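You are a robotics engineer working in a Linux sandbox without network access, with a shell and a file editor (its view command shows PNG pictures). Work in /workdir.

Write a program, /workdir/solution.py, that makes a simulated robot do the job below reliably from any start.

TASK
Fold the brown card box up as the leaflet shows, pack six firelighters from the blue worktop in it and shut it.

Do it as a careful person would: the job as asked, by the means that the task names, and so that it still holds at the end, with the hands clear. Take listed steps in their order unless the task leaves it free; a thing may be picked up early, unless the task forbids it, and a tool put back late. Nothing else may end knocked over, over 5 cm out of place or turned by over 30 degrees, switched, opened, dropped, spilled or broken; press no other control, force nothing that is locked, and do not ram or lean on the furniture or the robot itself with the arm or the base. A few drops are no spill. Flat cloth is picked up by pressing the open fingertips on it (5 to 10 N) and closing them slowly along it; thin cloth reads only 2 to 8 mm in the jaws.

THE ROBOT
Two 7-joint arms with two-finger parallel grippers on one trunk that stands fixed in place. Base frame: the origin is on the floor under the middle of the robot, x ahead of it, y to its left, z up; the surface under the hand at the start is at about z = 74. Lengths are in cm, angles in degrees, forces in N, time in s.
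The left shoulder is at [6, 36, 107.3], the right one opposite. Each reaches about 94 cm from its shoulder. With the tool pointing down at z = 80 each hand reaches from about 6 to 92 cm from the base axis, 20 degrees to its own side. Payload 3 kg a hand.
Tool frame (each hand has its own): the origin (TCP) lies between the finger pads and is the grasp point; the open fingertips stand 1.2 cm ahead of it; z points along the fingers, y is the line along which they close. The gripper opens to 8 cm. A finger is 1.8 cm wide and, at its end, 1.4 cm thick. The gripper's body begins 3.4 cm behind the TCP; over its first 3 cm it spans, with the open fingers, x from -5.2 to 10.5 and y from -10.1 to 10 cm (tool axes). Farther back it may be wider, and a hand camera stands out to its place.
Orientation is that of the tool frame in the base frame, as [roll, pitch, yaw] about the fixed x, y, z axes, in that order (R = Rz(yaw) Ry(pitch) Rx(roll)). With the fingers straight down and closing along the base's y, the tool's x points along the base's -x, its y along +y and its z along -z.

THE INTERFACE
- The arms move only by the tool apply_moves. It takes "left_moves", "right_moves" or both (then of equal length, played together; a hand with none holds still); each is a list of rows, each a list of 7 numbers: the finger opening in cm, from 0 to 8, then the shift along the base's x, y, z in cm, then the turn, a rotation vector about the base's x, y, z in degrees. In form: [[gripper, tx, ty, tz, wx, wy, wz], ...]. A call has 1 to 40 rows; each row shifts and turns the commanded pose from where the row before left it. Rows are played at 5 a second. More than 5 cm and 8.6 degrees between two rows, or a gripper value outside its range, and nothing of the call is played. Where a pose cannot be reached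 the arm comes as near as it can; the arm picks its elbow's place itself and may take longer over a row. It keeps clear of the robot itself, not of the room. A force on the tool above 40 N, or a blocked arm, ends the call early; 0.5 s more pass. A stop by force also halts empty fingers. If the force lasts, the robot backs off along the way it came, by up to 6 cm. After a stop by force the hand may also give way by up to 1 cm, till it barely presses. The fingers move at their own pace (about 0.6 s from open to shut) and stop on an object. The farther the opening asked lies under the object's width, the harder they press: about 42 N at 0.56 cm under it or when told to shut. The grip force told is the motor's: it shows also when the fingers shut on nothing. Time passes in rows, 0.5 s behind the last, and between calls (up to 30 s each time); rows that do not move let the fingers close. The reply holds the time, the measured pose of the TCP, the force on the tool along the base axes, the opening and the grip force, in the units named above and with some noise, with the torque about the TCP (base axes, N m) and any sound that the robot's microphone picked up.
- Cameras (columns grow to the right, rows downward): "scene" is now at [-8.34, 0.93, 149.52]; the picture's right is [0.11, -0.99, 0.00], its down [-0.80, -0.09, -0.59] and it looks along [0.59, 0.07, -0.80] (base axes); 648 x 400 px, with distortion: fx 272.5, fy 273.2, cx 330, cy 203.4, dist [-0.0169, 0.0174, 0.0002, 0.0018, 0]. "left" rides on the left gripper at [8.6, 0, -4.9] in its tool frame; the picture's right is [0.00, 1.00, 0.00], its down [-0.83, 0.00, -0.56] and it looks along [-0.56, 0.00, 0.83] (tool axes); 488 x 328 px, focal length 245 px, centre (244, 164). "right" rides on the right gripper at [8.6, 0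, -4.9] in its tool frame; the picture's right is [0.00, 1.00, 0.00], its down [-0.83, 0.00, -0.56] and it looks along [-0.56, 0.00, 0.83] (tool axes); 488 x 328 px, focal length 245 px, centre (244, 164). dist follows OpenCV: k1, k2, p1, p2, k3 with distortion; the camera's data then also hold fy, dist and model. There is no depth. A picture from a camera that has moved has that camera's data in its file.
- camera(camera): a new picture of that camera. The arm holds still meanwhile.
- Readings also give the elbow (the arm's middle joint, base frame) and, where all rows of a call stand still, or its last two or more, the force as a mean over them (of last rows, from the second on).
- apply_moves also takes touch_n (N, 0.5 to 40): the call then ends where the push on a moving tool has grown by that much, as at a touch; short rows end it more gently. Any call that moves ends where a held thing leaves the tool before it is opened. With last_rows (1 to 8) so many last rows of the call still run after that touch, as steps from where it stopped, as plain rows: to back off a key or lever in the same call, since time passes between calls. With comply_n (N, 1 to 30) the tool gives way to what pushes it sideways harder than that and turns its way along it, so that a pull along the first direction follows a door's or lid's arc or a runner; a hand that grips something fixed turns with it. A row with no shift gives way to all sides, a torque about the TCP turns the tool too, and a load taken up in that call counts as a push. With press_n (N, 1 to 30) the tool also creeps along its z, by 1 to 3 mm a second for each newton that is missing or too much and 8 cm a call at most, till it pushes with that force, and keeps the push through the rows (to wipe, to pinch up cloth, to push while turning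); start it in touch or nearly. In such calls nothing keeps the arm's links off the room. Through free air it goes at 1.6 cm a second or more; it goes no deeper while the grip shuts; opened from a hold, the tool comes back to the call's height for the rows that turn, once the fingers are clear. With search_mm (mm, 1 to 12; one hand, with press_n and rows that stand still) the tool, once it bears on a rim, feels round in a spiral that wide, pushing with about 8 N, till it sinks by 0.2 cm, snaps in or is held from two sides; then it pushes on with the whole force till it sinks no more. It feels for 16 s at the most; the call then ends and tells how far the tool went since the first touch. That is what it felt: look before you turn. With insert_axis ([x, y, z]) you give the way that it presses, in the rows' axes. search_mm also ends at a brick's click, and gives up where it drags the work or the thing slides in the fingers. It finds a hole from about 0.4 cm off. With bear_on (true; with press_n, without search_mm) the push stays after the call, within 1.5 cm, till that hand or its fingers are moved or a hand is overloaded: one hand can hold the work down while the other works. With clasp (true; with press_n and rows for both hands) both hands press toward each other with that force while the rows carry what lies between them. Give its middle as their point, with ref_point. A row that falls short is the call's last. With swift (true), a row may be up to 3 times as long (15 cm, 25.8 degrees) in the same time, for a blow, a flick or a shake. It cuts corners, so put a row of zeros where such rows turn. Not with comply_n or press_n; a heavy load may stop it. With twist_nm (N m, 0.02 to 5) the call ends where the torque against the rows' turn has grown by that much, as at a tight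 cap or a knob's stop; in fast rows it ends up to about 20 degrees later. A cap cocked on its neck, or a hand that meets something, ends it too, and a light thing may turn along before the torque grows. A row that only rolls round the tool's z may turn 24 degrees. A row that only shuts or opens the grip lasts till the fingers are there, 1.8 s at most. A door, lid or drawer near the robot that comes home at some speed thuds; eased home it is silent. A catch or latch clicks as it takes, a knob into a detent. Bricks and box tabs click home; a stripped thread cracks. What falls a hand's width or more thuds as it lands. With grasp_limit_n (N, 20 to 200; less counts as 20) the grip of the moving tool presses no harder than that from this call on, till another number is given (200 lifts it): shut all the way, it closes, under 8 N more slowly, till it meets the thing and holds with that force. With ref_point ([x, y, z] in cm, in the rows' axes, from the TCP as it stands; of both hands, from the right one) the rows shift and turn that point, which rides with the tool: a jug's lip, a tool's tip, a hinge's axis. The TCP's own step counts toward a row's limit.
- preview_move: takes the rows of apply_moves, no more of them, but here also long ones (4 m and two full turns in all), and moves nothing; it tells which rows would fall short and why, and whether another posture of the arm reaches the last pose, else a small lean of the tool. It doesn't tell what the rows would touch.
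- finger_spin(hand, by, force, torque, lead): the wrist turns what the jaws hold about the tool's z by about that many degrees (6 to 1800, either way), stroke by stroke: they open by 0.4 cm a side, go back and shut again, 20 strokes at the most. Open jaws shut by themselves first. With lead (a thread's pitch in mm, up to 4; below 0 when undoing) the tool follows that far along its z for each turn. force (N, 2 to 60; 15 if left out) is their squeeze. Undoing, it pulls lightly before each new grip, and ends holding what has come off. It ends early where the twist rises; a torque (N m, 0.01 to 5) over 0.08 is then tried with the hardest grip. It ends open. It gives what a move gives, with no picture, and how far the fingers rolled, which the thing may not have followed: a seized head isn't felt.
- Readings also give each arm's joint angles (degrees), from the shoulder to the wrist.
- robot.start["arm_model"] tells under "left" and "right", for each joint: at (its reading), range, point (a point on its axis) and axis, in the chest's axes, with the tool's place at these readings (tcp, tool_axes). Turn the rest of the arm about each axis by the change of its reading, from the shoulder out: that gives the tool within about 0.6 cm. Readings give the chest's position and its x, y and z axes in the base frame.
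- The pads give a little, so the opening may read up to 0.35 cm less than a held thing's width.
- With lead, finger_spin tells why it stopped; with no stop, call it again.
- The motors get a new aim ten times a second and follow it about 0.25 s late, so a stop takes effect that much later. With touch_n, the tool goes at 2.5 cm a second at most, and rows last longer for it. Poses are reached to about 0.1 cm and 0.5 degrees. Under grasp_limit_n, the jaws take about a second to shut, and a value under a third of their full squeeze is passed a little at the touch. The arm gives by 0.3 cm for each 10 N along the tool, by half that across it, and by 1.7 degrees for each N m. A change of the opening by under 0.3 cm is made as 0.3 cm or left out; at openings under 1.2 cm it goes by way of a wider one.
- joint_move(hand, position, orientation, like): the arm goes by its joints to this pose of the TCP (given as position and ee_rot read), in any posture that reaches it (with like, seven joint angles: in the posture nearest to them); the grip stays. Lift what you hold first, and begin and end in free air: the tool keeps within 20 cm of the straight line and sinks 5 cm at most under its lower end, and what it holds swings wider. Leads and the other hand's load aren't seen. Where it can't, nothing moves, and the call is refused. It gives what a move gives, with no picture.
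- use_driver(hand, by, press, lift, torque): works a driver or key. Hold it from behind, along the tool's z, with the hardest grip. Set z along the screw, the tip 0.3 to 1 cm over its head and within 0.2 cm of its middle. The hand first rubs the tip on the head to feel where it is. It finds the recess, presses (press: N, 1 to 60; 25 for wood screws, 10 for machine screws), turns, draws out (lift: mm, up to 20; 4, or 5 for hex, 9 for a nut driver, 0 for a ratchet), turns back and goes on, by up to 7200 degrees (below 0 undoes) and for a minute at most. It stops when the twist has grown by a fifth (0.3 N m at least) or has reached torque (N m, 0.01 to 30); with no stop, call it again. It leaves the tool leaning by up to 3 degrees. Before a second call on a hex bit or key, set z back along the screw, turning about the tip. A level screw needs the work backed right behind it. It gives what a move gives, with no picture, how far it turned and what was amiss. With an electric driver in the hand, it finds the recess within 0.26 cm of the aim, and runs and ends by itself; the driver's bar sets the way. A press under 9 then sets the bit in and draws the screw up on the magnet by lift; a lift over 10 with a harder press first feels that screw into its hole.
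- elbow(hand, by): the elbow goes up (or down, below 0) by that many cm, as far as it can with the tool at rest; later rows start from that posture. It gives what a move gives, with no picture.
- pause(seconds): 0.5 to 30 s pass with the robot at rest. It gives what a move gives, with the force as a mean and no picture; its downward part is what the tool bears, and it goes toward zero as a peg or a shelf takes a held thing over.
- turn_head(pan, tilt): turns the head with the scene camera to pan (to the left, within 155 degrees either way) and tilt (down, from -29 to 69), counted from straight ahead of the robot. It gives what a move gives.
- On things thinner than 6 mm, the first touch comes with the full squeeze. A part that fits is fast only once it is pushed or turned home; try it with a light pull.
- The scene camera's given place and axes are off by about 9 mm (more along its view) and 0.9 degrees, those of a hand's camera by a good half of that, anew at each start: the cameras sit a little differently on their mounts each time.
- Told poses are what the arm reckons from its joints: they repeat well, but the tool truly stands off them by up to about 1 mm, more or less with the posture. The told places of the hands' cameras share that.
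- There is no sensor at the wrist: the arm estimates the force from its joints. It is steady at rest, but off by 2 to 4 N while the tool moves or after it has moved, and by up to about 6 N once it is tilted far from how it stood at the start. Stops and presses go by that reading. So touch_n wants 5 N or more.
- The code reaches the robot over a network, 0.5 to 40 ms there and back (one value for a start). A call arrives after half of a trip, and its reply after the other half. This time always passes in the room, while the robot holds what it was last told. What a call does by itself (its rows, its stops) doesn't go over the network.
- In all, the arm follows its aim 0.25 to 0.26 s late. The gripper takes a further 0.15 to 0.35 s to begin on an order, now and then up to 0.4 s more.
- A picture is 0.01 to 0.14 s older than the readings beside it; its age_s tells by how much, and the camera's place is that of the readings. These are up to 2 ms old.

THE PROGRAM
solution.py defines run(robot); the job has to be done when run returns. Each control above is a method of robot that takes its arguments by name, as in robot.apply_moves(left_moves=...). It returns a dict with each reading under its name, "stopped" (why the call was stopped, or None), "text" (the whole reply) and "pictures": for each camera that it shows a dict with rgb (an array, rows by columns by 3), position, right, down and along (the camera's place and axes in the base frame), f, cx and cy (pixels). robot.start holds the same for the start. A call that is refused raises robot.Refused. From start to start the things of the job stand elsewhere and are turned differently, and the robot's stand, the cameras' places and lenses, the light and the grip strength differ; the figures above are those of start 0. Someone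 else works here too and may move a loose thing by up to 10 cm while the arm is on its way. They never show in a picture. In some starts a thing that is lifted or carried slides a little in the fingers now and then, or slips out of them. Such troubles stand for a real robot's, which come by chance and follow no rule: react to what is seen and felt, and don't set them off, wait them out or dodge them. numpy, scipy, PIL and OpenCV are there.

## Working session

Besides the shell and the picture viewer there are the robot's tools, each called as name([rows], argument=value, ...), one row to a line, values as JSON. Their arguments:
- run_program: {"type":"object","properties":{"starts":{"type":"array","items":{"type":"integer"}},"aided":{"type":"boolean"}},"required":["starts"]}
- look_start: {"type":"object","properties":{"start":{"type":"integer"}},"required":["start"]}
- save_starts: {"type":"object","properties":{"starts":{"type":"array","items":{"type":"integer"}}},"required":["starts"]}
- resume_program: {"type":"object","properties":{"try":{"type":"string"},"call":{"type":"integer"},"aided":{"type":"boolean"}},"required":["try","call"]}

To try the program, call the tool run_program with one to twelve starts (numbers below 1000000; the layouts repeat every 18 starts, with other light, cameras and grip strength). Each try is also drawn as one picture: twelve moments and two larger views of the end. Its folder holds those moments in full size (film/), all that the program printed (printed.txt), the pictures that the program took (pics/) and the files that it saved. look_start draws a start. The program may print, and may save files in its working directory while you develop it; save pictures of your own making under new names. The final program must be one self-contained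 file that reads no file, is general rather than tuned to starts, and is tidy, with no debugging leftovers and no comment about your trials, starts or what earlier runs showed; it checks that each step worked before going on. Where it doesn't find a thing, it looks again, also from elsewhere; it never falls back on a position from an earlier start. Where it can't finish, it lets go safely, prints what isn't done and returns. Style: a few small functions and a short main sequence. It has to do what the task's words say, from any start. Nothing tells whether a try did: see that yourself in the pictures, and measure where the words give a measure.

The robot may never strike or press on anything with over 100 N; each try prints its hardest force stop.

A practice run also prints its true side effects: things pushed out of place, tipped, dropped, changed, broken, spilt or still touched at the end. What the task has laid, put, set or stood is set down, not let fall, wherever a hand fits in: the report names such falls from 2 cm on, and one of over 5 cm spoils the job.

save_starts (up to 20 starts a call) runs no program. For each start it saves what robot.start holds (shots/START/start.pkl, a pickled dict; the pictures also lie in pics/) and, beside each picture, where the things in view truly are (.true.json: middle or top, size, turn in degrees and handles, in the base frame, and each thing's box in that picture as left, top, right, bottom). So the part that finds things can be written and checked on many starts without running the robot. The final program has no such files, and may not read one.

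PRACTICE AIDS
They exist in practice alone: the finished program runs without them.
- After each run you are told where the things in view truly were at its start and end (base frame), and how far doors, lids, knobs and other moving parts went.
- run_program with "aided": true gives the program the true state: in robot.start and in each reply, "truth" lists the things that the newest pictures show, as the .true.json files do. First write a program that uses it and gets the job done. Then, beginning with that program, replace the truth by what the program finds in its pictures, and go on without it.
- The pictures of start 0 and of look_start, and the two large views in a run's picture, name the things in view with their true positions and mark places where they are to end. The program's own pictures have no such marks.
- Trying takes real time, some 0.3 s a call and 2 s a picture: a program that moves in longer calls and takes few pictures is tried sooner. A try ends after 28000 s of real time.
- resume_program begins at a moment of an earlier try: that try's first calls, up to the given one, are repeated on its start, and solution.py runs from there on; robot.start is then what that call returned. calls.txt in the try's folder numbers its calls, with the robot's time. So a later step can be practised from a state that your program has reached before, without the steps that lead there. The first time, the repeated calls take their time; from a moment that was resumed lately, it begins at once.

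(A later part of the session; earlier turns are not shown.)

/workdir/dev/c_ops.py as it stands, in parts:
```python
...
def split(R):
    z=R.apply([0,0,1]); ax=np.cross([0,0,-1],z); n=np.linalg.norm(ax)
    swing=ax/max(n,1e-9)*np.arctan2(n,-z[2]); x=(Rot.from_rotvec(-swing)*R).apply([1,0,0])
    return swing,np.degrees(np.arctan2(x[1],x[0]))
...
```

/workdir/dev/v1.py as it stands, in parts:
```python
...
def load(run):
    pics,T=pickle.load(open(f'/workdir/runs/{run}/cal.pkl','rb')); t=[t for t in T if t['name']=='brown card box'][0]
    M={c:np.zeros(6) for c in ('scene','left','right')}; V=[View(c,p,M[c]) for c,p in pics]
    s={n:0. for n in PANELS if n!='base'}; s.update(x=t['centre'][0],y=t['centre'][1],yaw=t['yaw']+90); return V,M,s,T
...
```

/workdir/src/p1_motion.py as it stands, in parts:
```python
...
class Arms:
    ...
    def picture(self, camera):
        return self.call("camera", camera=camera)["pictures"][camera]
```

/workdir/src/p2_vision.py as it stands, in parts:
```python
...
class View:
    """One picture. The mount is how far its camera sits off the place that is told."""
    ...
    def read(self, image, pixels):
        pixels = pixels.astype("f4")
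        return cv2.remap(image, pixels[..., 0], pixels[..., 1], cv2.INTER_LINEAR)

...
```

View /workdir/runs/056_start1/film.png

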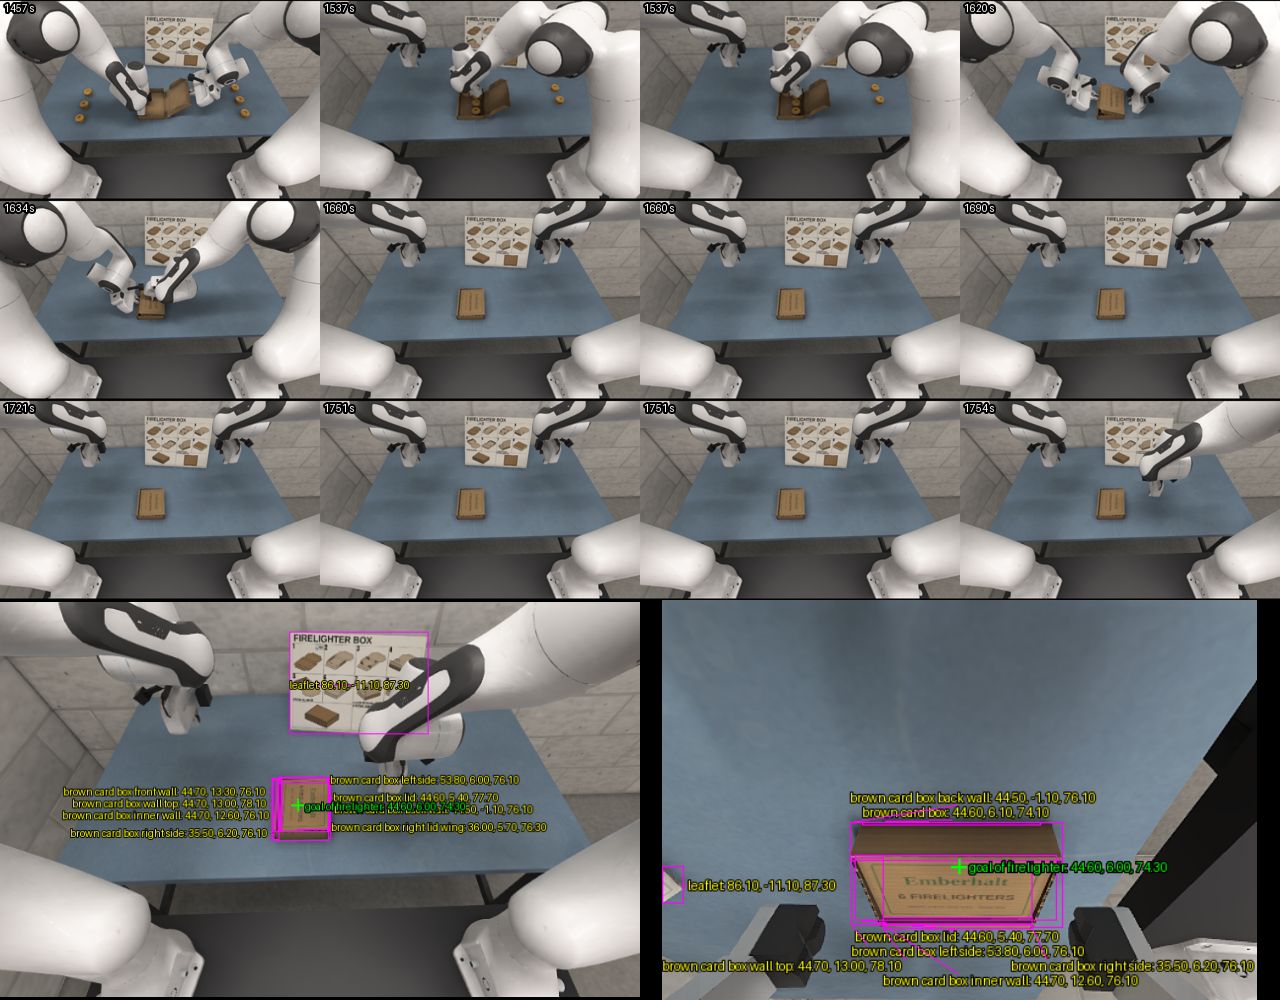

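```bash
cd /workdir; for r in 025 027 029 037 043 044 045 053; do echo "== $r"; cut -c1-190 runs/${r}_start1/log.txt | head -48; done
```

```text
== 025
edge [22.5 22.5 22.5 22.5 22.5 22.4 22.6 22.6 22.7 22.7 22.6 22.7 22.8]
 jump [-23.4, -6.6, 30.2, 136.5, 4.6, 49.3, -86.5] [0.3, -5.7, 6.8, 136.4, 1.1, 49.2, -83.8]
 jump [-72.2, -25.0, 76.7, 134.9, 29.9, 55.2, -105.2] [7.2, -5.6, -0.2, 136.5, 0.3, 49.1, -83.3]
right side
 drag [-1.8  3.7 11.8] [-3.2 -1.9  9.7]
  TEXT 51 stops so far: 1, the hardest at 40 N | stopped in row 24 (left hand): the force on the tool passed its limit at 40 N (the readings are from after the stop); the commanded pose is n
 drag [ 0.4  0.8 -0.7] [-1.2 -0.8  1.6]
  TEXT 52 stops so far: 1, the hardest at 40 N
  TEXT 53 stops so far: 1, the hardest at 40 N
  TEXT 54 stops so far: 1, the hardest at 40 N
 jump [27.9, -6.1, -20.6, 136.4, -2.9, 49.3, -80.4] [8.4, -5.6, -1.3, 136.4, -0.3, 49.3, -82.9]
 want [32.87 -6.  ] -90 got [44.88 -0.7 ] -71.7
  TEXT 56 stops so far: 1, the hardest at 40 N
  TEXT 57 stops so far: 1, the hardest at 40 N
  TEXT 58 stops so far: 1, the hardest at 40 N
 drag [-3.6  1.8 14.3] [-3.5 -2.9 11.4]
  TEXT 59 stops so far: 2, the hardest at 40 N | stopped in row 8 (left hand): the force on the tool passed its limit at 40 N (the readings are from after the stop); the commanded pose is no
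 drag [-3.7  2.1  8. ] [-0.6 -0.7  0.8]
  TEXT 60 stops so far: 2, the hardest at 40 N
  TEXT 61 stops so far: 2, the hardest at 40 N
  TEXT 62 stops so far: 2, the hardest at 40 N
 jump [16.7, -5.5, -9.5, 136.3, -1.1, 49.1, -81.9] [8.5, -5.6, -1.4, 136.5, -0.1, 49.1, -82.7]
 want [32.87 -6.  ] -90 got [44.3  -0.15] -82.4
  TEXT 64 stops so far: 2, the hardest at 40 N
  TEXT 65 stops so far: 2, the hardest at 40 N
  TEXT 66 stops so far: 2, the hardest at 40 N
 drag [ 0.4  2.1 10.4] [-2.6 -2.6 12.5]
  TEXT 67 stops so far: 2, the hardest at 40 N
 drag [3.  4.6 8.8] [ 2.8 -0.1 10.2]
  TEXT 68 stops so far: 2, the hardest at 40 N
  TEXT 69 stops so far: 2, the hardest at 40 N
 want [32.87 -6.  ] -90 got [34.3 -5.8] -90.0
  TEXT 71 stops so far: 2, the hardest at 40 N
  TEXT 72 stops so far: 2, the hardest at 40 N
  TEXT 73 stops so far: 2, the hardest at 40 N
 drag [-2.   4.8 14.1] [-2.6 -2.2 13.9]
  TEXT 74 stops so far: 2, the hardest at 40 N
 drag [ 5.8  3.  11.3] [ 4.3 -2.  11.4]
  TEXT 75 stops so far: 2, the hardest at 40 N
  TEXT 76 stops so far: 2, the hardest at 40 N
 want [32.87 -6.  ] -90 got [33.13 -6.  ] -89.7
  TEXT 78 stops so far: 2, the hardest at 40 N
  TEXT 80 stops so far: 2, the hardest at 40 N
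  TEXT 81 stops so far: 2, the hardest at 40 N
  TEXT 82 stops so far: 2, the hardest at 40 N
 down #82 g5.34 f0 F[-2.  2.  4.] [33.2, 0.0, 74.1, -90.0] {}
  TEXT 83 stops so far: 2, the hardest at 40 N
 shut #83 g3.50 f18 F[ 1.  3. 10.] [33.4, 0.0, 74.1, 270.0] {'Rside': 4}
== 027
   #3 g4.03 f0 F[0. 1. 0.] [32.6, -0.1, 74.2, -90.0] {'Rside': 56}
120 0 #7 g0.00 f28 F[-0.  3.  4.] [32.7, -0.1, 74.1, -90.0] {'Rside': 115} -> 59.5
120 2 #9 g0.00 f28 F[-1.  4.  5.] [32.7, -0.1, 74.1, -90.0] {'Rside': 114} -> 64.5
120 5 #11 g0.00 f28 F[-1.  4.  4.] [32.8, -0.1, 74.1, -89.0] {'Rside': 114} -> 66.8
120 10 #13 g0.00 f28 F[-0.  4.  4.] [32.8, -0.1, 74.1, -89.0] {'Rside': 114} -> 66.8
120 20 #15 g0.00 f28 F[-0.  4.  5.] [32.8, -0.1, 74.1, -89.0] {'Rside': 114} -> 66.8
120 60 #17 g0.00 f28 F[-1.  3.  3.] [32.8, -0.1, 74.1, -89.0] {'Rside': 113} -> 66.8
120 120 #19 g0.00 f28 F[0. 3. 4.] [32.9, -0.2, 74.1, -89.0] {'Rside': 112} -> 66.8
140 0 #21 g0.00 f28 F[-1.  2.  6.] [32.9, -0.2, 74.1, -89.0] {'Rside': 132} -> 71.2
140 5 #23 g0.00 f27 F[-1.  2.  6.] [32.9, -0.2, 74.1, -89.0] {'Rside': 132} -> 77.4
140 30 #25 g0.00 f28 F[1. 2. 6.] [32.9, -0.2, 74.1, -89.0] {'Rside': 133} -> 79.2
140 120 #27 g0.00 f28 F[-0.  2.  4.] [32.9, -0.2, 74.1, -89.0] {'Rside': 133} -> 79.2
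  wait #28 g0.00 f28 F[-0. -0.  1.] [32.9, -0.2, 74.2, -89.0] {'Rside': 79}
  wait #28 g0.00 f27 F[-0. -0.  1.] [32.9, -0.2, 74.2, -89.0] {'Rside': 79}
  wait #28 g0.00 f28 F[-0. -0.  1.] [32.9, -0.2, 74.2, -89.0] {'Rside': 79}
== 029
  grip #7 g0.27 f24 F[-1.  1.  0.] [44.5, 0.0, 74.2, 90.0] {'Lside': 75}
  ear #8 g0.29 f24 F[-1.  1.  5.] [44.5, 0.0, 74.2, 90.0] {'Lfront ear': 140, 'Lside': 74}
  off #11 g2.48 f0 F[0. 0. 1.] [44.5, 0.0, 74.2, 90.0] {'Lfront ear': 82, 'Lside': 68}
  grip #14 g0.27 f23 F[-0. -0.  2.] [44.5, 0.0, 74.2, 90.0] {'Rside': 75}
  ear #15 g0.29 f23 F[-4.  4.  6.] [44.6, 0.0, 74.1, 90.0] {'Rfront ear': 140, 'Rside': 74}
  off #18 g2.48 f0 F[-0. -1.  1.] [44.6, 0.0, 74.2, 90.0] {'Rfront ear': 82, 'Rside': 75}
 jump [17.2, -5.3, -10.1, 136.9, -1.2, 48.5, -82.3] [9.5, -5.5, -2.4, 136.3, -0.3, 49.3, -82.9]
#21 g2.48 f0 F[-1.  0.  0.] [44.5, 0.0, 74.2, 90.0] {'Rfront ear': 82}
  grip #27 g0.29 f24 F[ 2. -0.  3.] [44.5, 0.0, 74.2, 90.0] {'Rfront ear': 82, 'Lside': 75}
  ear #28 g0.31 f23 F[ 4. -3.  3.] [44.5, 0.0, 74.2, 90.0] {'Lback ear': 139, 'Lside': 74, 'Rfront ear': 82, 'Lfront ear': 82}
  off #31 g2.48 f0 F[ 1. -0.  0.] [44.5, 0.0, 74.2, 90.0] {'Rfront ear': 82, 'Lback ear': 82, 'Lside': 68, 'Lfront ear': 82}
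  grip #37 g0.29 f23 F[ 1. -2. -0.] [44.5, 0.0, 74.2, 90.0] {'Lfront ear': 82, 'Rside': 75}
  ear #38 g0.31 f23 F[5. 2. 5.] [44.5, 0.0, 74.2, 90.0] {'Rback ear': 138, 'Rside': 74, 'Lfront ear': 82, 'Rfront ear': 82}
  off #41 g2.48 f0 F[ 1. -1. -0.] [44.5, 0.0, 74.2, 90.0] {'Lfront ear': 82, 'Rback ear': 81, 'Rside': 74, 'Rfront ear': 82}
#43 g2.48 f0 F[0. 1. 0.] [44.5, 0.0, 74.2, 90.0] {'Rfront ear': 82, 'Rback ear': 81}
{'lid flap': 0.1, 'right lid wing': 0.4, 'lid': 0.0, 'right front ear': 82.0, 'right back ear': 81.3, 'inner wall': 0.1, 'wall top': -0.1, 'back wall': -0.0, 'left lid wing': 0.5, 'left back
== 037
  push #7 g0.00 f5 F[-0.  2.  6.] [44.7, 0.0, 74.1, 90.0] Lside:134
    150 #8 g0.00 f5 F[-3.  7. 13.] [44.7, 0.0, 74.1, 90.0] Lbe:-3 Lfe:-3 Lside:139 [-2.3  3.  20.2]
    154 #9 g0.00 f6 F[-3.  7. 15.] [44.7, 0.0, 74.1, 90.0] Lbe:-7 Lfe:-7 Lside:141 [-2.3  2.7 20.2]
    158 #10 g0.00 f5 F[-3.  9. 17.] [44.7, 0.0, 74.1, 90.0] Lbe:-12 Lfe:-12 Lside:143 [-1.6  2.8 19.5]
  held #10 g0.00 f5 F[-2.  4. 12.] [44.7, 0.0, 74.1, 90.0] Lbe:-28 Lfe:-28 Lside:148
  off #11 g0.00 f5 F[-1.  1.  1.] [44.7, 0.0, 74.2, 90.0] Lbe:-12 Lside:87
  push #14 g0.00 f5 F[1. 4. 6.] [44.7, 0.0, 74.1, 90.0] Rside:135
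    150 #15 g0.00 f5 F[ 3.  5. 12.] [44.7, 0.0, 74.1, 90.0] Rbe:-3 Rfe:-3 Rside:138 [-1.9  2.8 19.4]
    154 #16 g0.00 f6 F[ 3.  5. 13.] [44.7, 0.0, 74.1, 90.0] Rbe:-6 Rfe:-6 Rside:140 [-2.1  2.9 19.9]
    158 #17 g0.00 f5 F[ 4.  5. 16.] [44.7, 0.0, 74.1, 90.0] Rbe:-10 Rfe:-10 Rside:142 [-1.8  3.1 19.7]
    162 #18 g0.00 f5 F[ 5.  6. 18.] [44.7, 0.0, 74.1, 90.0] Rbe:-14 Rfe:-14 Rside:144 [-1.9  2.9 19.7]
  held #18 g0.00 f5 F[ 4.  3. 15.] [44.7, 0.0, 74.1, 90.0] Rbe:-29 Rfe:-29 Rside:148
  off #19 g0.00 f6 F[-0. -1. -0.] [44.7, 0.0, 74.2, 90.0] Lbe:-12 Rbe:-13 Rside:88
 jump [17.6, -5.2, -10.4, 136.9, -1.4, 48.3, -81.6] [5.8, -5.6, 1.3, 136.4, 0.0, 49.2, -82.7]
  grip #28 g0.27 f23 F[-3. -1.  2.] [44.7, 0.0, 74.2, 90.0] Lside:88
  ear #29 g0.27 f23 F[ 4. -3.  2.] [44.7, -0.1, 74.2, 90.0] Lfe:141 Lside:88
  off #32 g2.48 f0 F[0. 0. 0.] [44.6, -0.1, 74.2, 90.0] Lfe:83 Lside:87
  grip #35 g0.27 f23 F[-0. -0.  0.] [44.6, -0.1, 74.2, 90.0] Rside:88
  ear #36 g0.29 f23 F[2. 3. 2.] [44.7, -0.2, 74.2, 90.0] Rfe:141 Rside:88
  off #39 g2.48 f0 F[-0. -0.  0.] [44.8, -0.2, 74.2, 90.0] Rfe:83 Rside:88
#41 g2.48 f0 F[0. 1. 0.] [44.7, -0.2, 74.2, 90.0] Rbe:-13 Rfe:83
  grip #47 g0.29 f23 F[ 1. -1.  0.] [44.8, -0.1, 74.2, 90.0] Lside:88 Rfe:83
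  ear #48 g0.29 f24 F[ 2. -2. -0.] [44.8, 0.0, 74.2, 90.0] Lbe:140 Lfe:83 Lside:87 Rfe:83
  off #51 g2.48 f0 F[ 1. -0.  1.] [44.8, -0.1, 74.2, 90.0] Lbe:82 Lfe:83 Lside:88 Rfe:83
  grip #57 g0.29 f23 F[ 1. -1.  0.] [44.7, -0.1, 74.2, 91.0] Lfe:83 Rside:88
  ear #58 g0.31 f24 F[9. 0. 2.] [44.8, 0.0, 74.2, 91.0] Lfe:83 Rbe:138 Rfe:83 Rside:87
  off #61 g2.48 f0 F[-0. -1. -0.] [44.8, 0.0, 74.2, 91.0] Lfe:83 Rbe:81 Rfe:83 Rside:87
#63 g2.48 f0 F[ 1.  0. -1.] [44.7, -0.1, 74.2, 91.0] Rbe:81 Rfe:83
 steer left -90 72
  held #66 g0.27 f38 F[0. 2. 1.] [44.6, -0.1, 74.2, 91.0] Lfe:83 Rfe:83 Rside:90
  moved #67 g0.27 f38 F[ 1.  1. -0.] [35.0, 0.0, 74.2, 0.0] Lfe:83 Rfe:83 Rside:90
 want [41.11  0.  ] 0 got [41.  0.] 0.0
 down #74 g5.36 f0 F[-1.  2.  6.] [35.0, 0.0, 74.2, 0.0] Lfe:83 Lside:87 Rfe:83 Rside:88
 shut #75 g3.13 f18 F[-0.  3. 14.] [35.8, -0.2, 74.3, -2.0] front:-3 inner:10 Lfe:82 Lside:87 Rfe:83 Rside:88 wall top:2
  rise #76 g0.49 f15 F[-0. -1.  3.] [35.1, 0.1, 74.1, 0.0] front:7 inner:39 Lfe:82 Lside:87 Rfe:83 Rside:88 wall top:14
 clamp #77 g0.24 f38 F[-0. -1.  3.] [34.8, 0.1, 74.2, 0.0] front:6 inner:50 Lfe:82 Lside:87 Rfe:83 Rside:88 wall top:14
 side #81 g0.27 f38 F[1. 3. 4.] [34.7, 0.1, 74.2, 0.0] front:6 inner:53 Lfe:82 Lside:89 Rfe:83 wall top:11
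   21.5 #82 g0.24 f38 F[-1. -3. -3.] [34.7, 0.0, 74.3, 0.0] front:19 inner:52 Lfe:82 Lside:90 Rfe:83 wall top:11 [1.2 3.1 6.9]
   43 #83 g0.24 f38 F[-2. -3. -1.] [34.8, 0.0, 74.4, 0.0] front:39 inner:47 Lfe:86 Lside:90 Rfe:83 Rside:88 wall top:10 [2.1 2.9 4.8]
   55 #84 g0.24 f38 F[-3. -4.  1.] [34.8, 0.0, 74.4, 0.0] front:50 inner:44 Lfe:87 Lside:90 Rfe:84 Rside:87 wall top:9 [2.5 3.2 5.2]
 done #89 g3.03 f0 F[-1. -1.  2.] [34.8, -0.1, 74.2, 1.0] front:26 inner:28 Lfe:83 Lside:88 Rfe:83
 jump [-13.1, -5.8, 20.0, 136.1, 2.9, 49.7, -84.7] [3.6, -5.5, 3.5, 136.3, 0.6, 49.4, -83.2]
 jump [-87.9, 38.1, 100.2, 133.6, -43.1, 62.3, -51.5] [4.5, -5.4, 2.6, 136.2, 0.2, 49.4, -82.8]
{'left lid wing': 0, 'right lid wing': 0, 'right back ear': 81, 'left back ear': 82, 'right side': 86, 'left side': 88, 'lid': 0, 'lid flap': 0}
roll from [26.2  1.3 28.5]
  up #102 g2.74 f0 F[-2.  0.  3.] [35.0, -0.1, 74.1, 0.0] front:86 inner:43 Lfe:89 Rfe:89 wall top:8
   [91, 25, 40] #103 g2.75 f0 F[-2. -1.  6.] [35.0, -0.1, 74.1, 0.0] front:91 inner:53 Lfe:90 Rfe:90 wall top:11
   [91, 35, 45] #104 g2.75 f0 F[ 0. -0.  7.] [35.0, -0.1, 74.1, 0.0] front:91 inner:66 Lfe:90 Rfe:90 wall top:13
== 043
  at #3 g3.25 f0 F[-0.  1.  1.] [34.8, -0.1, 74.2, 1.0] front:26 inner:28 Lfe:83 Lside:88 Rfe:83 Rside:86
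  clamp #4 g0.32 f38 F[-1.  1.  3.] [35.2, -0.1, 74.2, 1.0] front:26 inner:34 Lfe:83 Lside:88 Rfe:83 Rside:86 wall top:9
   (26, 92) #5 g0.32 f38 F[-2. -1.  7.] [35.2, -0.1, 74.2, 1.0] front:26 inner:41 Lfe:83 Lside:88 Rfe:83 Rside:86 wall top:28
   (30, 118) #6 g0.32 f38 F[-2. -2.  6.] [35.3, -0.1, 74.2, 1.0] front:26 inner:42 Lfe:83 Lside:88 Rfe:83 Rside:86 wall top:52
  back #7 g0.29 f38 F[-0.  1.  2.] [35.3, -0.1, 74.2, 0.0] front:25 inner:30 Lfe:83 Lside:88 Rfe:83 Rside:86 wall top:36
  off #9 g2.99 f0 F[0. 0. 0.] [35.4, -0.1, 74.2, 0.0] front:24 inner:29 Lfe:83 Lside:88 Rfe:83 Rside:86 wall top:28
  up #15 g2.69 f0 F[-2. -0.  4.] [35.5, -0.2, 74.1, 0.0] front:88 inner:43 Lfe:89 Rfe:89 wall top:46
   [90, 72, 35] #16 g2.67 f0 F[-3.  0.  8.] [35.5, -0.2, 74.1, 0.0] front:91 inner:46 Lfe:94 Rfe:94 wall top:58
   [90, 80, 45] #17 g2.69 f0 F[-0.  2. 11.] [35.5, -0.2, 74.1, 0.0] front:91 inner:49 Lfe:95 Rfe:95 wall top:69
   [90, 85, 55] #18 g2.70 f1 F[1. 1. 7.] [35.5, -0.2, 74.1, 0.0] front:87 inner:50 Lfe:90 Rfe:90 wall top:82
  free #19 g2.70 f1 F[ 1. -1.  6.] [35.5, -0.2, 74.2, 0.0] front:86 inner:49 Lfe:89 Lside:88 Rfe:89 wall top:83
  deep #20 g2.75 f3 F[-3.  0.  7.] [35.4, -0.2, 74.1, 0.0] front:90 inner:50 Lfe:90 Lside:90 Rfe:90 wall top:96
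  TEXT 21 stopped in row 3 (right hand): the held thing left the tool; the commanded pose is now the measured one
   2.2 1.3 #22 g2.19 f5 F[-0. -0.  2.] [35.4, -0.2, 74.2, 1.0] front:90 inner:58 Lfe:90 Lside:90 Rfe:90 wall top:97
   1.7 1.7 #23 g1.89 f16 F[-1. -1.  1.] [35.4, -0.2, 74.4, 0.0] front:88 inner:71 Lfe:89 Lside:90 Rfe:89 wall top:89
   1.3 2.0 #24 g1.65 f18 F[ 0. -1.  1.] [35.2, -0.2, 74.5, 0.0] front:88 inner:83 Lfe:89 Lside:90 Rfe:89 wall top:82
   1.3 1.4 #25 g1.60 f19 F[-1. -1.  4.] [35.3, -0.2, 74.2, 0.0] front:89 inner:87 Lfe:90 Lside:90 Rfe:90 wall top:79
   0.95 1.6 #26 g1.29 f17 F[-0.  0.  3.] [35.2, -0.2, 74.3, 0.0] front:89 inner:99 Lfe:90 Lside:89 Rfe:90 wall top:73
   0.95 1.2 #27 g0.94 f17 F[ 0. -1.  4.] [35.4, -0.2, 74.2, 1.0] front:90 inner:108 Lfe:90 Lside:89 Rfe:90 wall top:72
   0.95 0.8 #28 g0.95 f18 F[-1. -2. 15.] [35.4, -0.2, 74.1, 0.0] front:90 inner:102 Lfe:90 Lside:89 Rfe:90 wall top:78
  hard #29 g0.94 f38 F[-0. -1. 12.] [35.4, -0.2, 74.2, 0.0] front:90 inner:102 Lfe:90 Lside:89 Rfe:90 wall top:79
  open #30 g4.03 f0 F[ 0. -0.  1.] [35.4, -0.2, 74.2, 0.0] front:89 inner:100 Lfe:90 Lside:89 Rfe:90 wall top:79
  up #31 g4.03 f0 F[-0.  0.  1.] [35.4, -0.2, 74.2, 0.0] front:89 inner:100 Lfe:90 Rfe:90 wall top:79
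 jump [-64.4, -16.8, 70.3, 135.7, 19.9, 51.9, -97.7] [8.7, -5.6, -1.6, 136.5, -0.1, 49.0, -82.9]
{'left lid wing': 0, 'right lid wing': 0, 'left back ear': 82, 'right back ear': 81, 'right side': 89, 'left side': 89, 'lid': 0, 'lid flap': 0}
== 044
  TEXT 5 heard: click, click
  press 10 #5 g0.00 f26 F[-2. -2. 10.] [35.4, -0.2, 74.2, 0.0] front:89 inner:98 Lfe:90 Lside:89 Rfe:90 Rside:89 wall top:81 [-5.9  -0.04  5.39]
  press 20 #6 g0.00 f26 F[-1. -5. 20.] [35.4, -0.2, 74.2, 0.0] front:91 inner:93 Lfe:90 Lside:89 Rfe:90 Rside:89 wall top:86 [-5.79 -0.04  5.35]
  press 28 #7 g0.00 f26 F[-1. -7. 27.] [35.4, -0.2, 74.2, 0.0] front:91 inner:90 Lfe:90 Lside:89 Rfe:90 Rside:89 wall top:89 [-5.77 -0.03  5.3 ]
time_s: 1148.2
left_position: [53.93, 29.99, 100.02]
left_ee_rot: [-179.8, -0.1, 90.1]
left_wrist_force: [-0.3, 0.3, 1.0]
left_mean force: [-0.31, 0.36, 1.05]
left_moment: [-0.2, -0.02, 0.13]
left_grip_width: 0.0
left_finger_force: 29.1
left_joint angles: [3.3, -5.6, 3.8, 136.4, 0.4, 49.4, -83.0]
left_elbow: [11.08, 35.21, 139.59]
right_position: [29.63, -0.25, 79.3]
right_ee_rot: [179.9, 0.3, -89.2]
right_wrist_force: [-1.3, -6.2, 27.1]
right_mean force: [-1.41, -6.41, 27.15]
right_still pressing with: 28
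right_moment: [-0.21, 0.11, 0.02]
right_grip_width: 0.0
right_finger_force: 26.3
right_joint angles: [32.7, 17.8, 19.3, 149.0, -21.9, 15.0, -18.4]
right_elbow: [18.89, -24.5, 135.0]
chest position: [-0.0, -0.01, 107.31]
chest axes: [[1.0, 0.0, 0.0002], [0.0, 1.0, 0.0001], [-0.0002, -0.0001, 1.0]]
head pan, tilt: [-2.2, 54.5]
stops so far: 2, the hardest at 40 N
  up #8 g0.00 f26 F[-1. -1.  0.] [35.4, -0.2, 74.2, 1.0] front:89 inner:90 Lfe:90 Lside:89 Rfe:90 Rside:89 wall top:89
  up #10 g8.01 f0 F[-1. -0.  2.] [35.4, -0.2, 74.2, 1.0] front:89 inner:90 Lside:89 Rside:89 wall top:89
 jump [-36.6, -7.9, 43.3, 136.6, 7.1, 49.3, -88.0] [6.4, -5.6, 0.7, 136.5, -0.2, 49.0, -82.8]
== 045
left lid wing
 steer left -90 72
  held #4 g0.27 f38 F[0. 1. 1.] [35.3, -0.1, 74.2, 1.0] 
  moved #5 g0.27 f38 F[ 1. -0.  1.] [31.3, -20.0, 74.2, 90.0] 
  TEXT 8 left hand out of reach, approached as far as the arm can: row 1 (row 1: the arm would meet the other arm; short by 0.6 cm and 0.0 degrees)
OFF 8 left [-13.46 -49.98 -12.67] 0.3
 jump [55.5, 32.9, 3.2, 102.2, -2.6, 45.3, -30.0] [11.6, -5.6, -4.4, 136.4, -0.4, 49.2, -82.5]
 want [ 31.4 -14. ] 90 got [ 31.3 -14. ] 90.0
 down #15 g5.42 f1 F[-0.  0.  4.] [31.3, -20.0, 74.2, 90.0] 
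 shut #16 g2.47 f18 F[-2.  6. 12.] [32.0, -20.0, 74.9, 90.0] Lw:23
  rise #17 g0.26 f18 F[0. 1. 1.] [31.6, -20.0, 74.3, 90.0] Lw:68
 clamp #18 g0.24 f38 F[0. 0. 1.] [31.6, -20.0, 74.3, 90.0] Lw:68
   120 #19 g0.24 f39 F[-0.  0.  2.] [31.5, -20.0, 74.3, 90.0] Lw:118
 done #22 g3.03 f0 F[1. 0. 0.] [31.6, -20.0, 74.2, 90.0] Lw:69
 jump [21.6, -5.7, -14.6, 136.3, -1.5, 49.5, -81.9] [10.7, -5.6, -3.6, 136.4, -0.3, 49.3, -82.6]
lid flap
 steer right 90 81
  held #28 g0.27 f38 F[-0. -1.  2.] [31.6, -20.0, 74.2, 90.0] 
  moved #29 g0.27 f38 F[-0. -0.  1.] [47.2, -0.1, 74.2, 180.0] 
 want [41.19  0.  ] 180 got [41.3  -0.02] 180.2
 down #38 g5.41 f0 F[-0.  2.  4.] [47.3, 0.0, 74.2, 180.0] Lw:68
 shut #39 g2.53 f18 F[ 0.  5. 15.] [48.0, 0.0, 74.3, 180.0] Lw:68 lid:-2 lid flap:16
  rise #40 g0.26 f19 F[-1.  0.  0.] [47.4, 0.0, 74.1, 180.0] Lw:68 lid:2 lid flap:67
 clamp #41 g0.24 f38 F[-2.  0.  0.] [47.4, 0.0, 74.1, 180.0] Lw:68 lid:2 lid flap:67
   120 #42 g0.24 f38 F[-1.  1.  2.] [47.4, 0.0, 74.2, 181.0] Lw:68 lid:2 lid flap:117
 done #45 g3.03 f0 F[-0.  1.  2.] [47.5, 0.0, 74.2, 180.0] Lw:68 lid flap:68
right lid wing
 steer left 90 95
  held #50 g0.27 f38 F[ 0. -0.  0.] [47.5, 0.1, 74.2, 180.0] 
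  moved #51 g0.27 f38 F[ 1. -0.  0.] [31.3, 20.1, 74.2, -90.0] 
  TEXT 54 left hand out of reach, approached as far as the arm can: row 3 (row 3: joint 6, 7 at its end (1 is at the shoulder); short by 3.4 cm and 0.0 degrees)
OFF 54 left [-26.83  -8.45 -10.2 ] 0.1
 jump [-59.8, 12.2, 101.7, 151.5, 157.7, -33.0, -208.7] [4.0, -5.7, 3.1, 136.3, 0.2, 49.4, -83.3]
 want [31.4 14. ] 270 got [31.3 14.1] -90.0
 down #61 g5.34 f0 F[0. 1. 4.] [31.3, 20.1, 74.2, -90.0] Lw:68 lid flap:68
 shut #62 g2.48 f18 F[-1.  5. 12.] [32.2, 20.1, 74.7, -90.0] Lw:68 lid flap:68 Rw:19
  rise #63 g0.27 f18 F[-1.  0.  0.] [31.7, 20.0, 74.3, 270.0] Lw:68 lid flap:68 Rw:68
 clamp #64 g0.24 f38 F[-0. -0.  2.] [31.6, 20.0, 74.3, 270.0] Lw:68 lid flap:68 Rw:68
   120 #65 g0.24 f38 F[ 1. -1.  2.] [31.3, 20.0, 74.3, -90.0] Lw:68 lid flap:68 Rw:118
 done #68 g3.03 f0 F[0. 0. 2.] [31.6, 20.0, 74.2, 270.0] Lw:68 lid flap:68 Rw:69
 jump [22.0, -6.0, -14.8, 136.8, -1.8, 48.7, -82.0] [10.1, -5.7, -3.0, 136.5, -0.1, 49.3, -82.7]
{'left side': 89, 'wall top': 89, 'front wall': 89, 'inner wall': 90, 'left back ear': 82, 'right front ear': 90, 'back wall': 0, 'left lid wing': 68}
== 053
 steer left 90 11
  held #4 g0.27 f34 F[0. 0. 1.] [31.6, 20.0, 74.2, 270.0] Lbe:82 Lw:68 Rbe:81
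  moved #5 g0.27 f34 F[ 0.  1. -1.] [44.5, 6.0, 74.2, 270.0] Lbe:82 Lw:68 Rbe:81
 want [44.6  0. ] 270 got [44.46  0.1 ] 269.6
  push #16 g0.00 f30 F[ 2. -0.  8.] [44.5, 6.0, 74.1, 270.0] Lw:155 lid flap:68
  held #16 g0.00 f30 F[ 2. -0.  7.] [44.5, 6.0, 74.1, 270.0] Lw:157 lid flap:68
  off #17 g0.00 f30 F[ 1. -1.  1.] [44.5, 6.0, 74.1, 270.0] Lbe:82 Lw:93
  push #20 g0.00 f30 F[-2.  2.  7.] [44.6, 6.0, 74.1, 270.0] lid flap:68 Rw:157
  held #20 g0.00 f29 F[-2.  2.  6.] [44.6, 6.0, 74.1, 270.0] lid flap:68 Rw:158
  off #21 g0.00 f29 F[0. 0. 0.] [44.6, 6.0, 74.1, 270.0] Lbe:82 Rw:94
 hold #27 g0.00 f29 F[-3. -4. 14.] [44.6, 6.0, 74.1, 270.0] Lbe:82 Rbe:81
 clamp #30 g0.29 f19 F[ 0. -0.  2.] [44.6, 5.9, 74.1, 270.0] Lw:90 lid flap:68
 lifted #31 g0.29 f20 F[ 3.  1. -0.] [44.6, 5.9, 74.2, 270.0] Lw:90 lid:7 lid flap:68
 back #32 g0.29 f19 F[-1.  0.  3.] [44.6, 5.8, 74.1, 270.0] Lw:90 lid:7 lid flap:68
 off #34 g2.99 f0 F[0. 0. 0.] [44.6, 5.8, 74.1, 270.0] Lbe:82 Lw:90
  push 42 #37 g0.00 f24 F[ 1. -2. -1.] [44.6, 5.8, 74.1, 270.0] lid:10 lid flap:68 Rw:94
  push 68 #38 g0.00 f24 F[ 1. -3. -0.] [44.6, 5.8, 74.1, 270.0] lid:11 lid flap:68 Rw:94
  push 92 #39 g0.00 f24 F[ 0. -2.  1.] [44.6, 5.8, 74.1, 270.0] lid:11 lid flap:68 Rw:94
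 off #40 g0.00 f24 F[ 0. -3.  2.] [44.6, 5.8, 74.1, 270.0] lid flap:68 Rw:94
  TEXT 42 right hand out of reach, approached as far as the arm can: row 13 (row 13: joint 7 at its end (1 is at the shoulder); short by 0.6 cm and 4.0 degrees)
OFF 42 right [-4.86  4.79 -6.29] 90.1
 set #48 g4.52 f19 F[ 0.  1. -0.] [44.6, 5.9, 74.1, 270.0] back:42 Lbe:84 Lw:90 Rbe:84
 set #56 g4.51 f18 F[1. 1. 0.] [44.7, 5.9, 74.1, 270.0] back:42 Lbe:84 Rbe:84 Rw:94
 set #64 g4.49 f19 F[-0.  1.  0.] [44.5, 6.0, 74.1, 270.0] back:42 Lbe:84 Rbe:84
  TEXT 69 right hand out of reach, approached as far as the arm can: row 2 (row 2: joint 7 at its end (1 is at the shoulder); short by 2.8 cm and 7.0 degrees)
OFF 69 right [12.23 18.3   7.34] 51.8
  TEXT 70 right hand out of reach, approached as far as the arm can: row 2 (row 2: joint 7 at its end (1 is at the shoulder); short by 1.9 cm and 4.0 degrees)
OFF 70 right [11.28 17.05 15.72] 48.5
OFF 71 right [11.26 17.05 15.72] 48.4
  TEXT 72 right hand out of reach, approached as far as the arm can: row 1 (row 1: joint 7 at its end (1 is at the shoulder); short by 2.6 cm and 6.0 degrees)
OFF 72 right [ -2.07 -35.48  10.9 ] 47.7
  TEXT 73 right hand out of reach, approached as far as the arm can: row 16 (row 16: joint 1, 7 at its end (1 is at the shoulder); short by 1.1 cm and 1.0 degrees)
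OFF 73 right [ -1.23 -21.87   9.51] 29.4
 set #73 g0.00 f30 F[ 1. -1.  2.] [44.0, 8.3, 74.1, -89.0] back:40 Lbe:84 Lw:90 lid flap:68 Rbe:84 Rw:94
OFF 74 right [ -1.22 -21.9    9.51] 29.4
  TEXT 75 right hand out of reach, approached as far as the arm can: row 2 (row 2: joint 1, 6, 7 at its end (1 is at the shoulder); short by 1.8 cm and 3.0 degrees)
OFF 75 right [ -1.01 -20.02   4.93] 26.9
  TEXT 76 right hand out of reach, approached as far as the arm can: row 1 (row 1: joint 1, 6, 7 at its end (1 is at the shoulder); short by 3.6 cm and 4.0 degrees)
OFF 76 right [ 12.12  32.39 -11.9 ] 27.0
  TEXT 77 right hand out of reach, approached as far as the arm can: row 8 (row 8: joint 5, 6 at its end (1 is at the shoulder); short by 1.0 cm and 1.0 degrees)
OFF 77 right [ 0.3   5.08 -0.09] 4.4
  TEXT 80 right hand out of reach, approached as far as the arm can: row 2 (row 2: joint 5, 6 at its end (1 is at the shoulder); short by 1.0 cm and 0.0 degrees)
OFF 80 right [  6.02 -52.3    2.13] 0.6
  TEXT 81 right hand out of reach, approached as far as the arm can: row 21 (row 21: joint 1, 6 at its end (1 is at the shoulder); short by 1.1 cm and 1.0 degrees)
  TEXT 82 right hand out of reach, approached as far as the arm can: row 3 (row 3: joint 1, 6 at its end (1 is at the shoulder); short by 1.2 cm and 1.0 degrees)
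OFF 82 right [  3.26 -31.27   3.8 ] 1.7
 set #82 g4.51 f17 F[ 1. -1.  1.] [43.3, 11.5, 74.1, -83.0] back:43 Lw:90 lid flap:68 Rbe:84 Rw:94
OFF 83 right [  3.26 -31.28   3.81] 1.7
```

```bash
cd /workdir; ls runs/05[0-4]_start1/pics/*.png | tail -30; python3 - <<'E'
import pickle,cv2,numpy as np
ims=[]
for r in ('057_start0','057_start3'):
    pics,T=pickle.load(open(f'runs/{r}/cal.pkl','rb'))
    print([ (c,list(p)) for c,p in pics][:2])
    ims+=[pics[i][1]['rgb'][...,::-1] for i in (1,3,8)]
cv2.imwrite('pics/v.png',np.vstack([np.hstack(ims[:3]),np.hstack(ims[3:])]))
E
```

```text
runs/050_start1/pics/580_scene.png
runs/050_start1/pics/581_scene.png
runs/050_start1/pics/635_scene.png
runs/050_start1/pics/659_right.png
runs/050_start1/pics/661_scene.png
runs/051_start1/pics/558_scene.png
runs/051_start1/pics/559_scene.png
runs/051_start1/pics/580_scene.png
runs/051_start1/pics/603_scene.png
runs/051_start1/pics/657_scene.png
runs/051_start1/pics/683_scene.png
runs/052_start1/pics/693_scene.png
runs/053_start1/pics/480_scene.png
runs/053_start1/pics/481_scene.png
runs/053_start1/pics/489_scene.png
runs/053_start1/pics/505_scene.png
runs/053_start1/pics/527_scene.png
runs/053_start1/pics/582_scene.png
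runs/053_start1/pics/615_scene.png
runs/053_start1/pics/618_right.png
runs/054_start1/pics/528_scene.png
runs/054_start1/pics/530_scene.png
runs/054_start1/pics/583_scene.png
runs/054_start1/pics/616_scene.png
runs/054_start1/pics/618_scene.png
runs/054_start1/pics/620_right.png
[('scene', ['position', 'right', 'down', 'along', 'f', 'cx', 'cy', 'fy', 'dist', 'model', 'age_s', 'rgb']), ('left', ['position', 'right', 'down', 'along', 'f', 'cx', 'cy', 'age_s', 'rgb'])]
[('scene', ['position', 'right', 'down', 'along', 'f', 'cx', 'cy', 'fy', 'dist', 'model', 'age_s', 'rgb']), ('left', ['position', 'right', 'down', 'along', 'f', 'cx', 'cy', 'age_s', 'rgb'])]
```

View /workdir/pics/v.png

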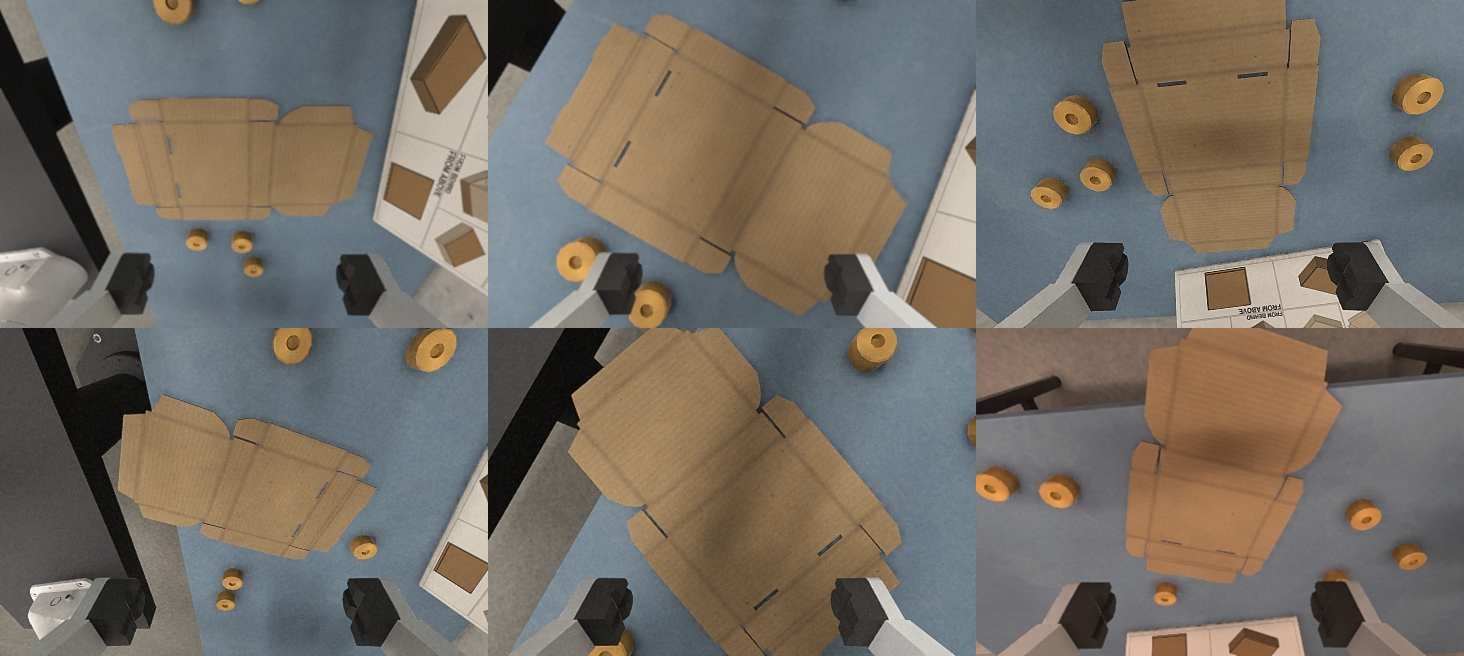

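```bash
cd /workdir; cat > dev/v3.py <<'E'
exec(open('/workdir/dev/v1.py').read().split("if __name__")[0])
import matplotlib
ims=[]
def show(v):
    h=cv2.applyColorMap(np.clip(v.hue*500,0,255).astype('u1'),cv2.COLORMAP_TURBO)
    return np.vstack([cv2.resize(v.picture['rgb'][...,::-1],(488,328)),cv2.resize(h,(488,328))])
V,M,s,T=load('057_start3')
ims=[show(V[8])]
for f in ('runs/050_start1/pics/635_scene.png','runs/053_start1/pics/618_right.png'):
    im=cv2.imread(f)[...,::-1]
    v=View('x',dict(rgb=im),0)
    if 'scene' in f: v.picture=dict(rgb=im[130:260,220:414]); v.hue=v.hue[130:260,220:414]
    ims.append(show(v))
cv2.imwrite('pics/v.png',np.hstack(ims))
E
sed -i '/import matplotlib/d' dev/v3.py; python3 dev/v3.py
```

```text
(no output)
```

View /workdir/pics/v.png

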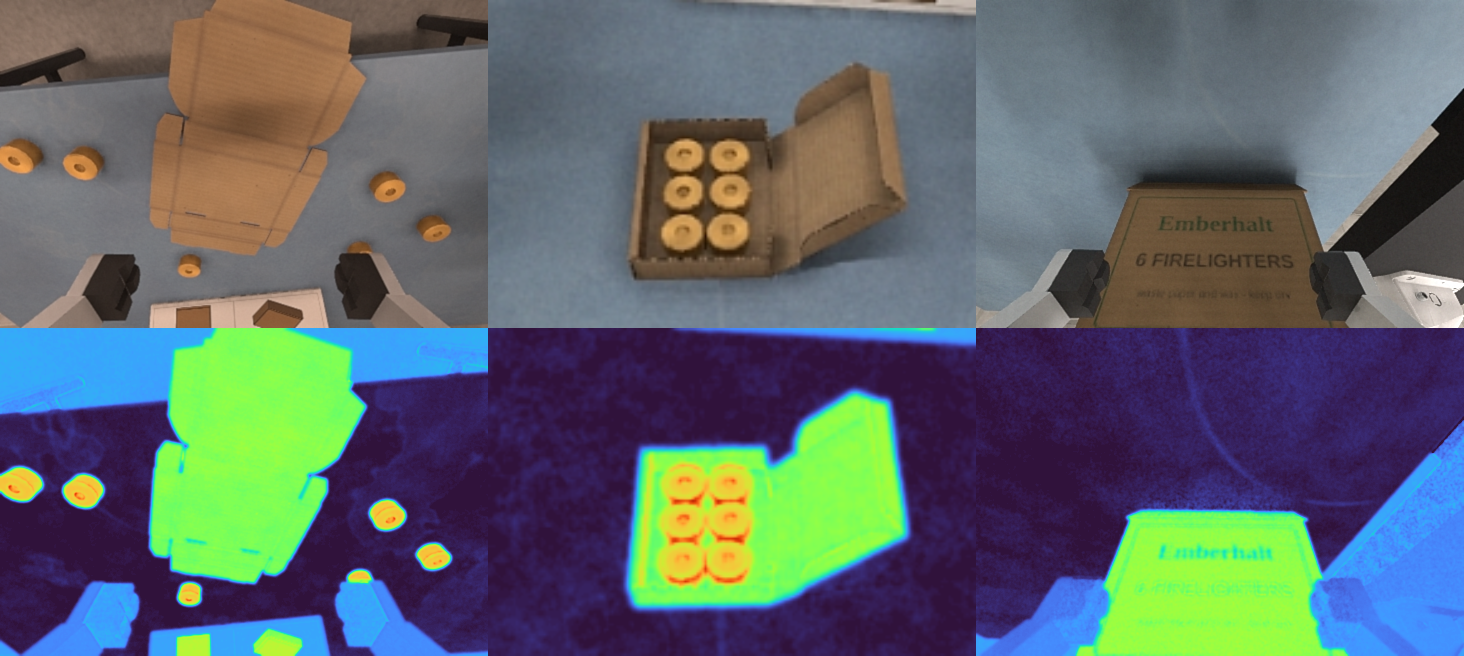

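save_starts(starts=[18,19,20,21,22,23,24,25,26,27,28,29,30,31,32,33,34,35])

```text
shots/18: start.pkl, pics/000_scene.true.json, pics/000_right.true.json, pics/000_left.true.json
shots/19: start.pkl, pics/000_scene.true.json, pics/000_right.true.json, pics/000_left.true.json
shots/20: start.pkl, pics/000_scene.true.json, pics/000_right.true.json, pics/000_left.true.json
shots/21: start.pkl, pics/000_scene.true.json, pics/000_right.true.json, pics/000_left.true.json
shots/22: start.pkl, pics/000_scene.true.json, pics/000_right.true.json, pics/000_left.true.json
shots/23: start.pkl, pics/000_scene.true.json, pics/000_right.true.json, pics/000_left.true.json
shots/24: start.pkl, pics/000_scene.true.json, pics/000_right.true.json, pics/000_left.true.json
shots/25: start.pkl, pics/000_scene.true.json, pics/000_right.true.json, pics/000_left.true.json
shots/26: start.pkl, pics/000_scene.true.json, pics/000_right.true.json, pics/000_left.true.json
shots/27: start.pkl, pics/000_scene.true.json, pics/000_right.true.json, pics/000_left.true.json
shots/28: start.pkl, pics/000_scene.true.json, pics/000_right.true.json, pics/000_left.true.json
shots/29: start.pkl, pics/000_scene.true.json, pics/000_right.true.json, pics/000_left.true.json
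shots/30: start.pkl, pics/000_scene.true.json, pics/000_right.true.json, pics/000_left.true.json
shots/31: start.pkl, pics/000_scene.true.json, pics/000_right.true.json, pics/000_left.true.json
shots/32: start.pkl, pics/000_scene.true.json, pics/000_right.true.json, pics/000_left.true.json
shots/33: start.pkl, pics/000_scene.true.json, pics/000_right.true.json, pics/000_left.true.json
shots/34: start.pkl, pics/000_scene.true.json, pics/000_right.true.json, pics/000_left.true.json
shots/35: start.pkl, pics/000_scene.true.json, pics/000_right.true.json, pics/000_left.true.json
```

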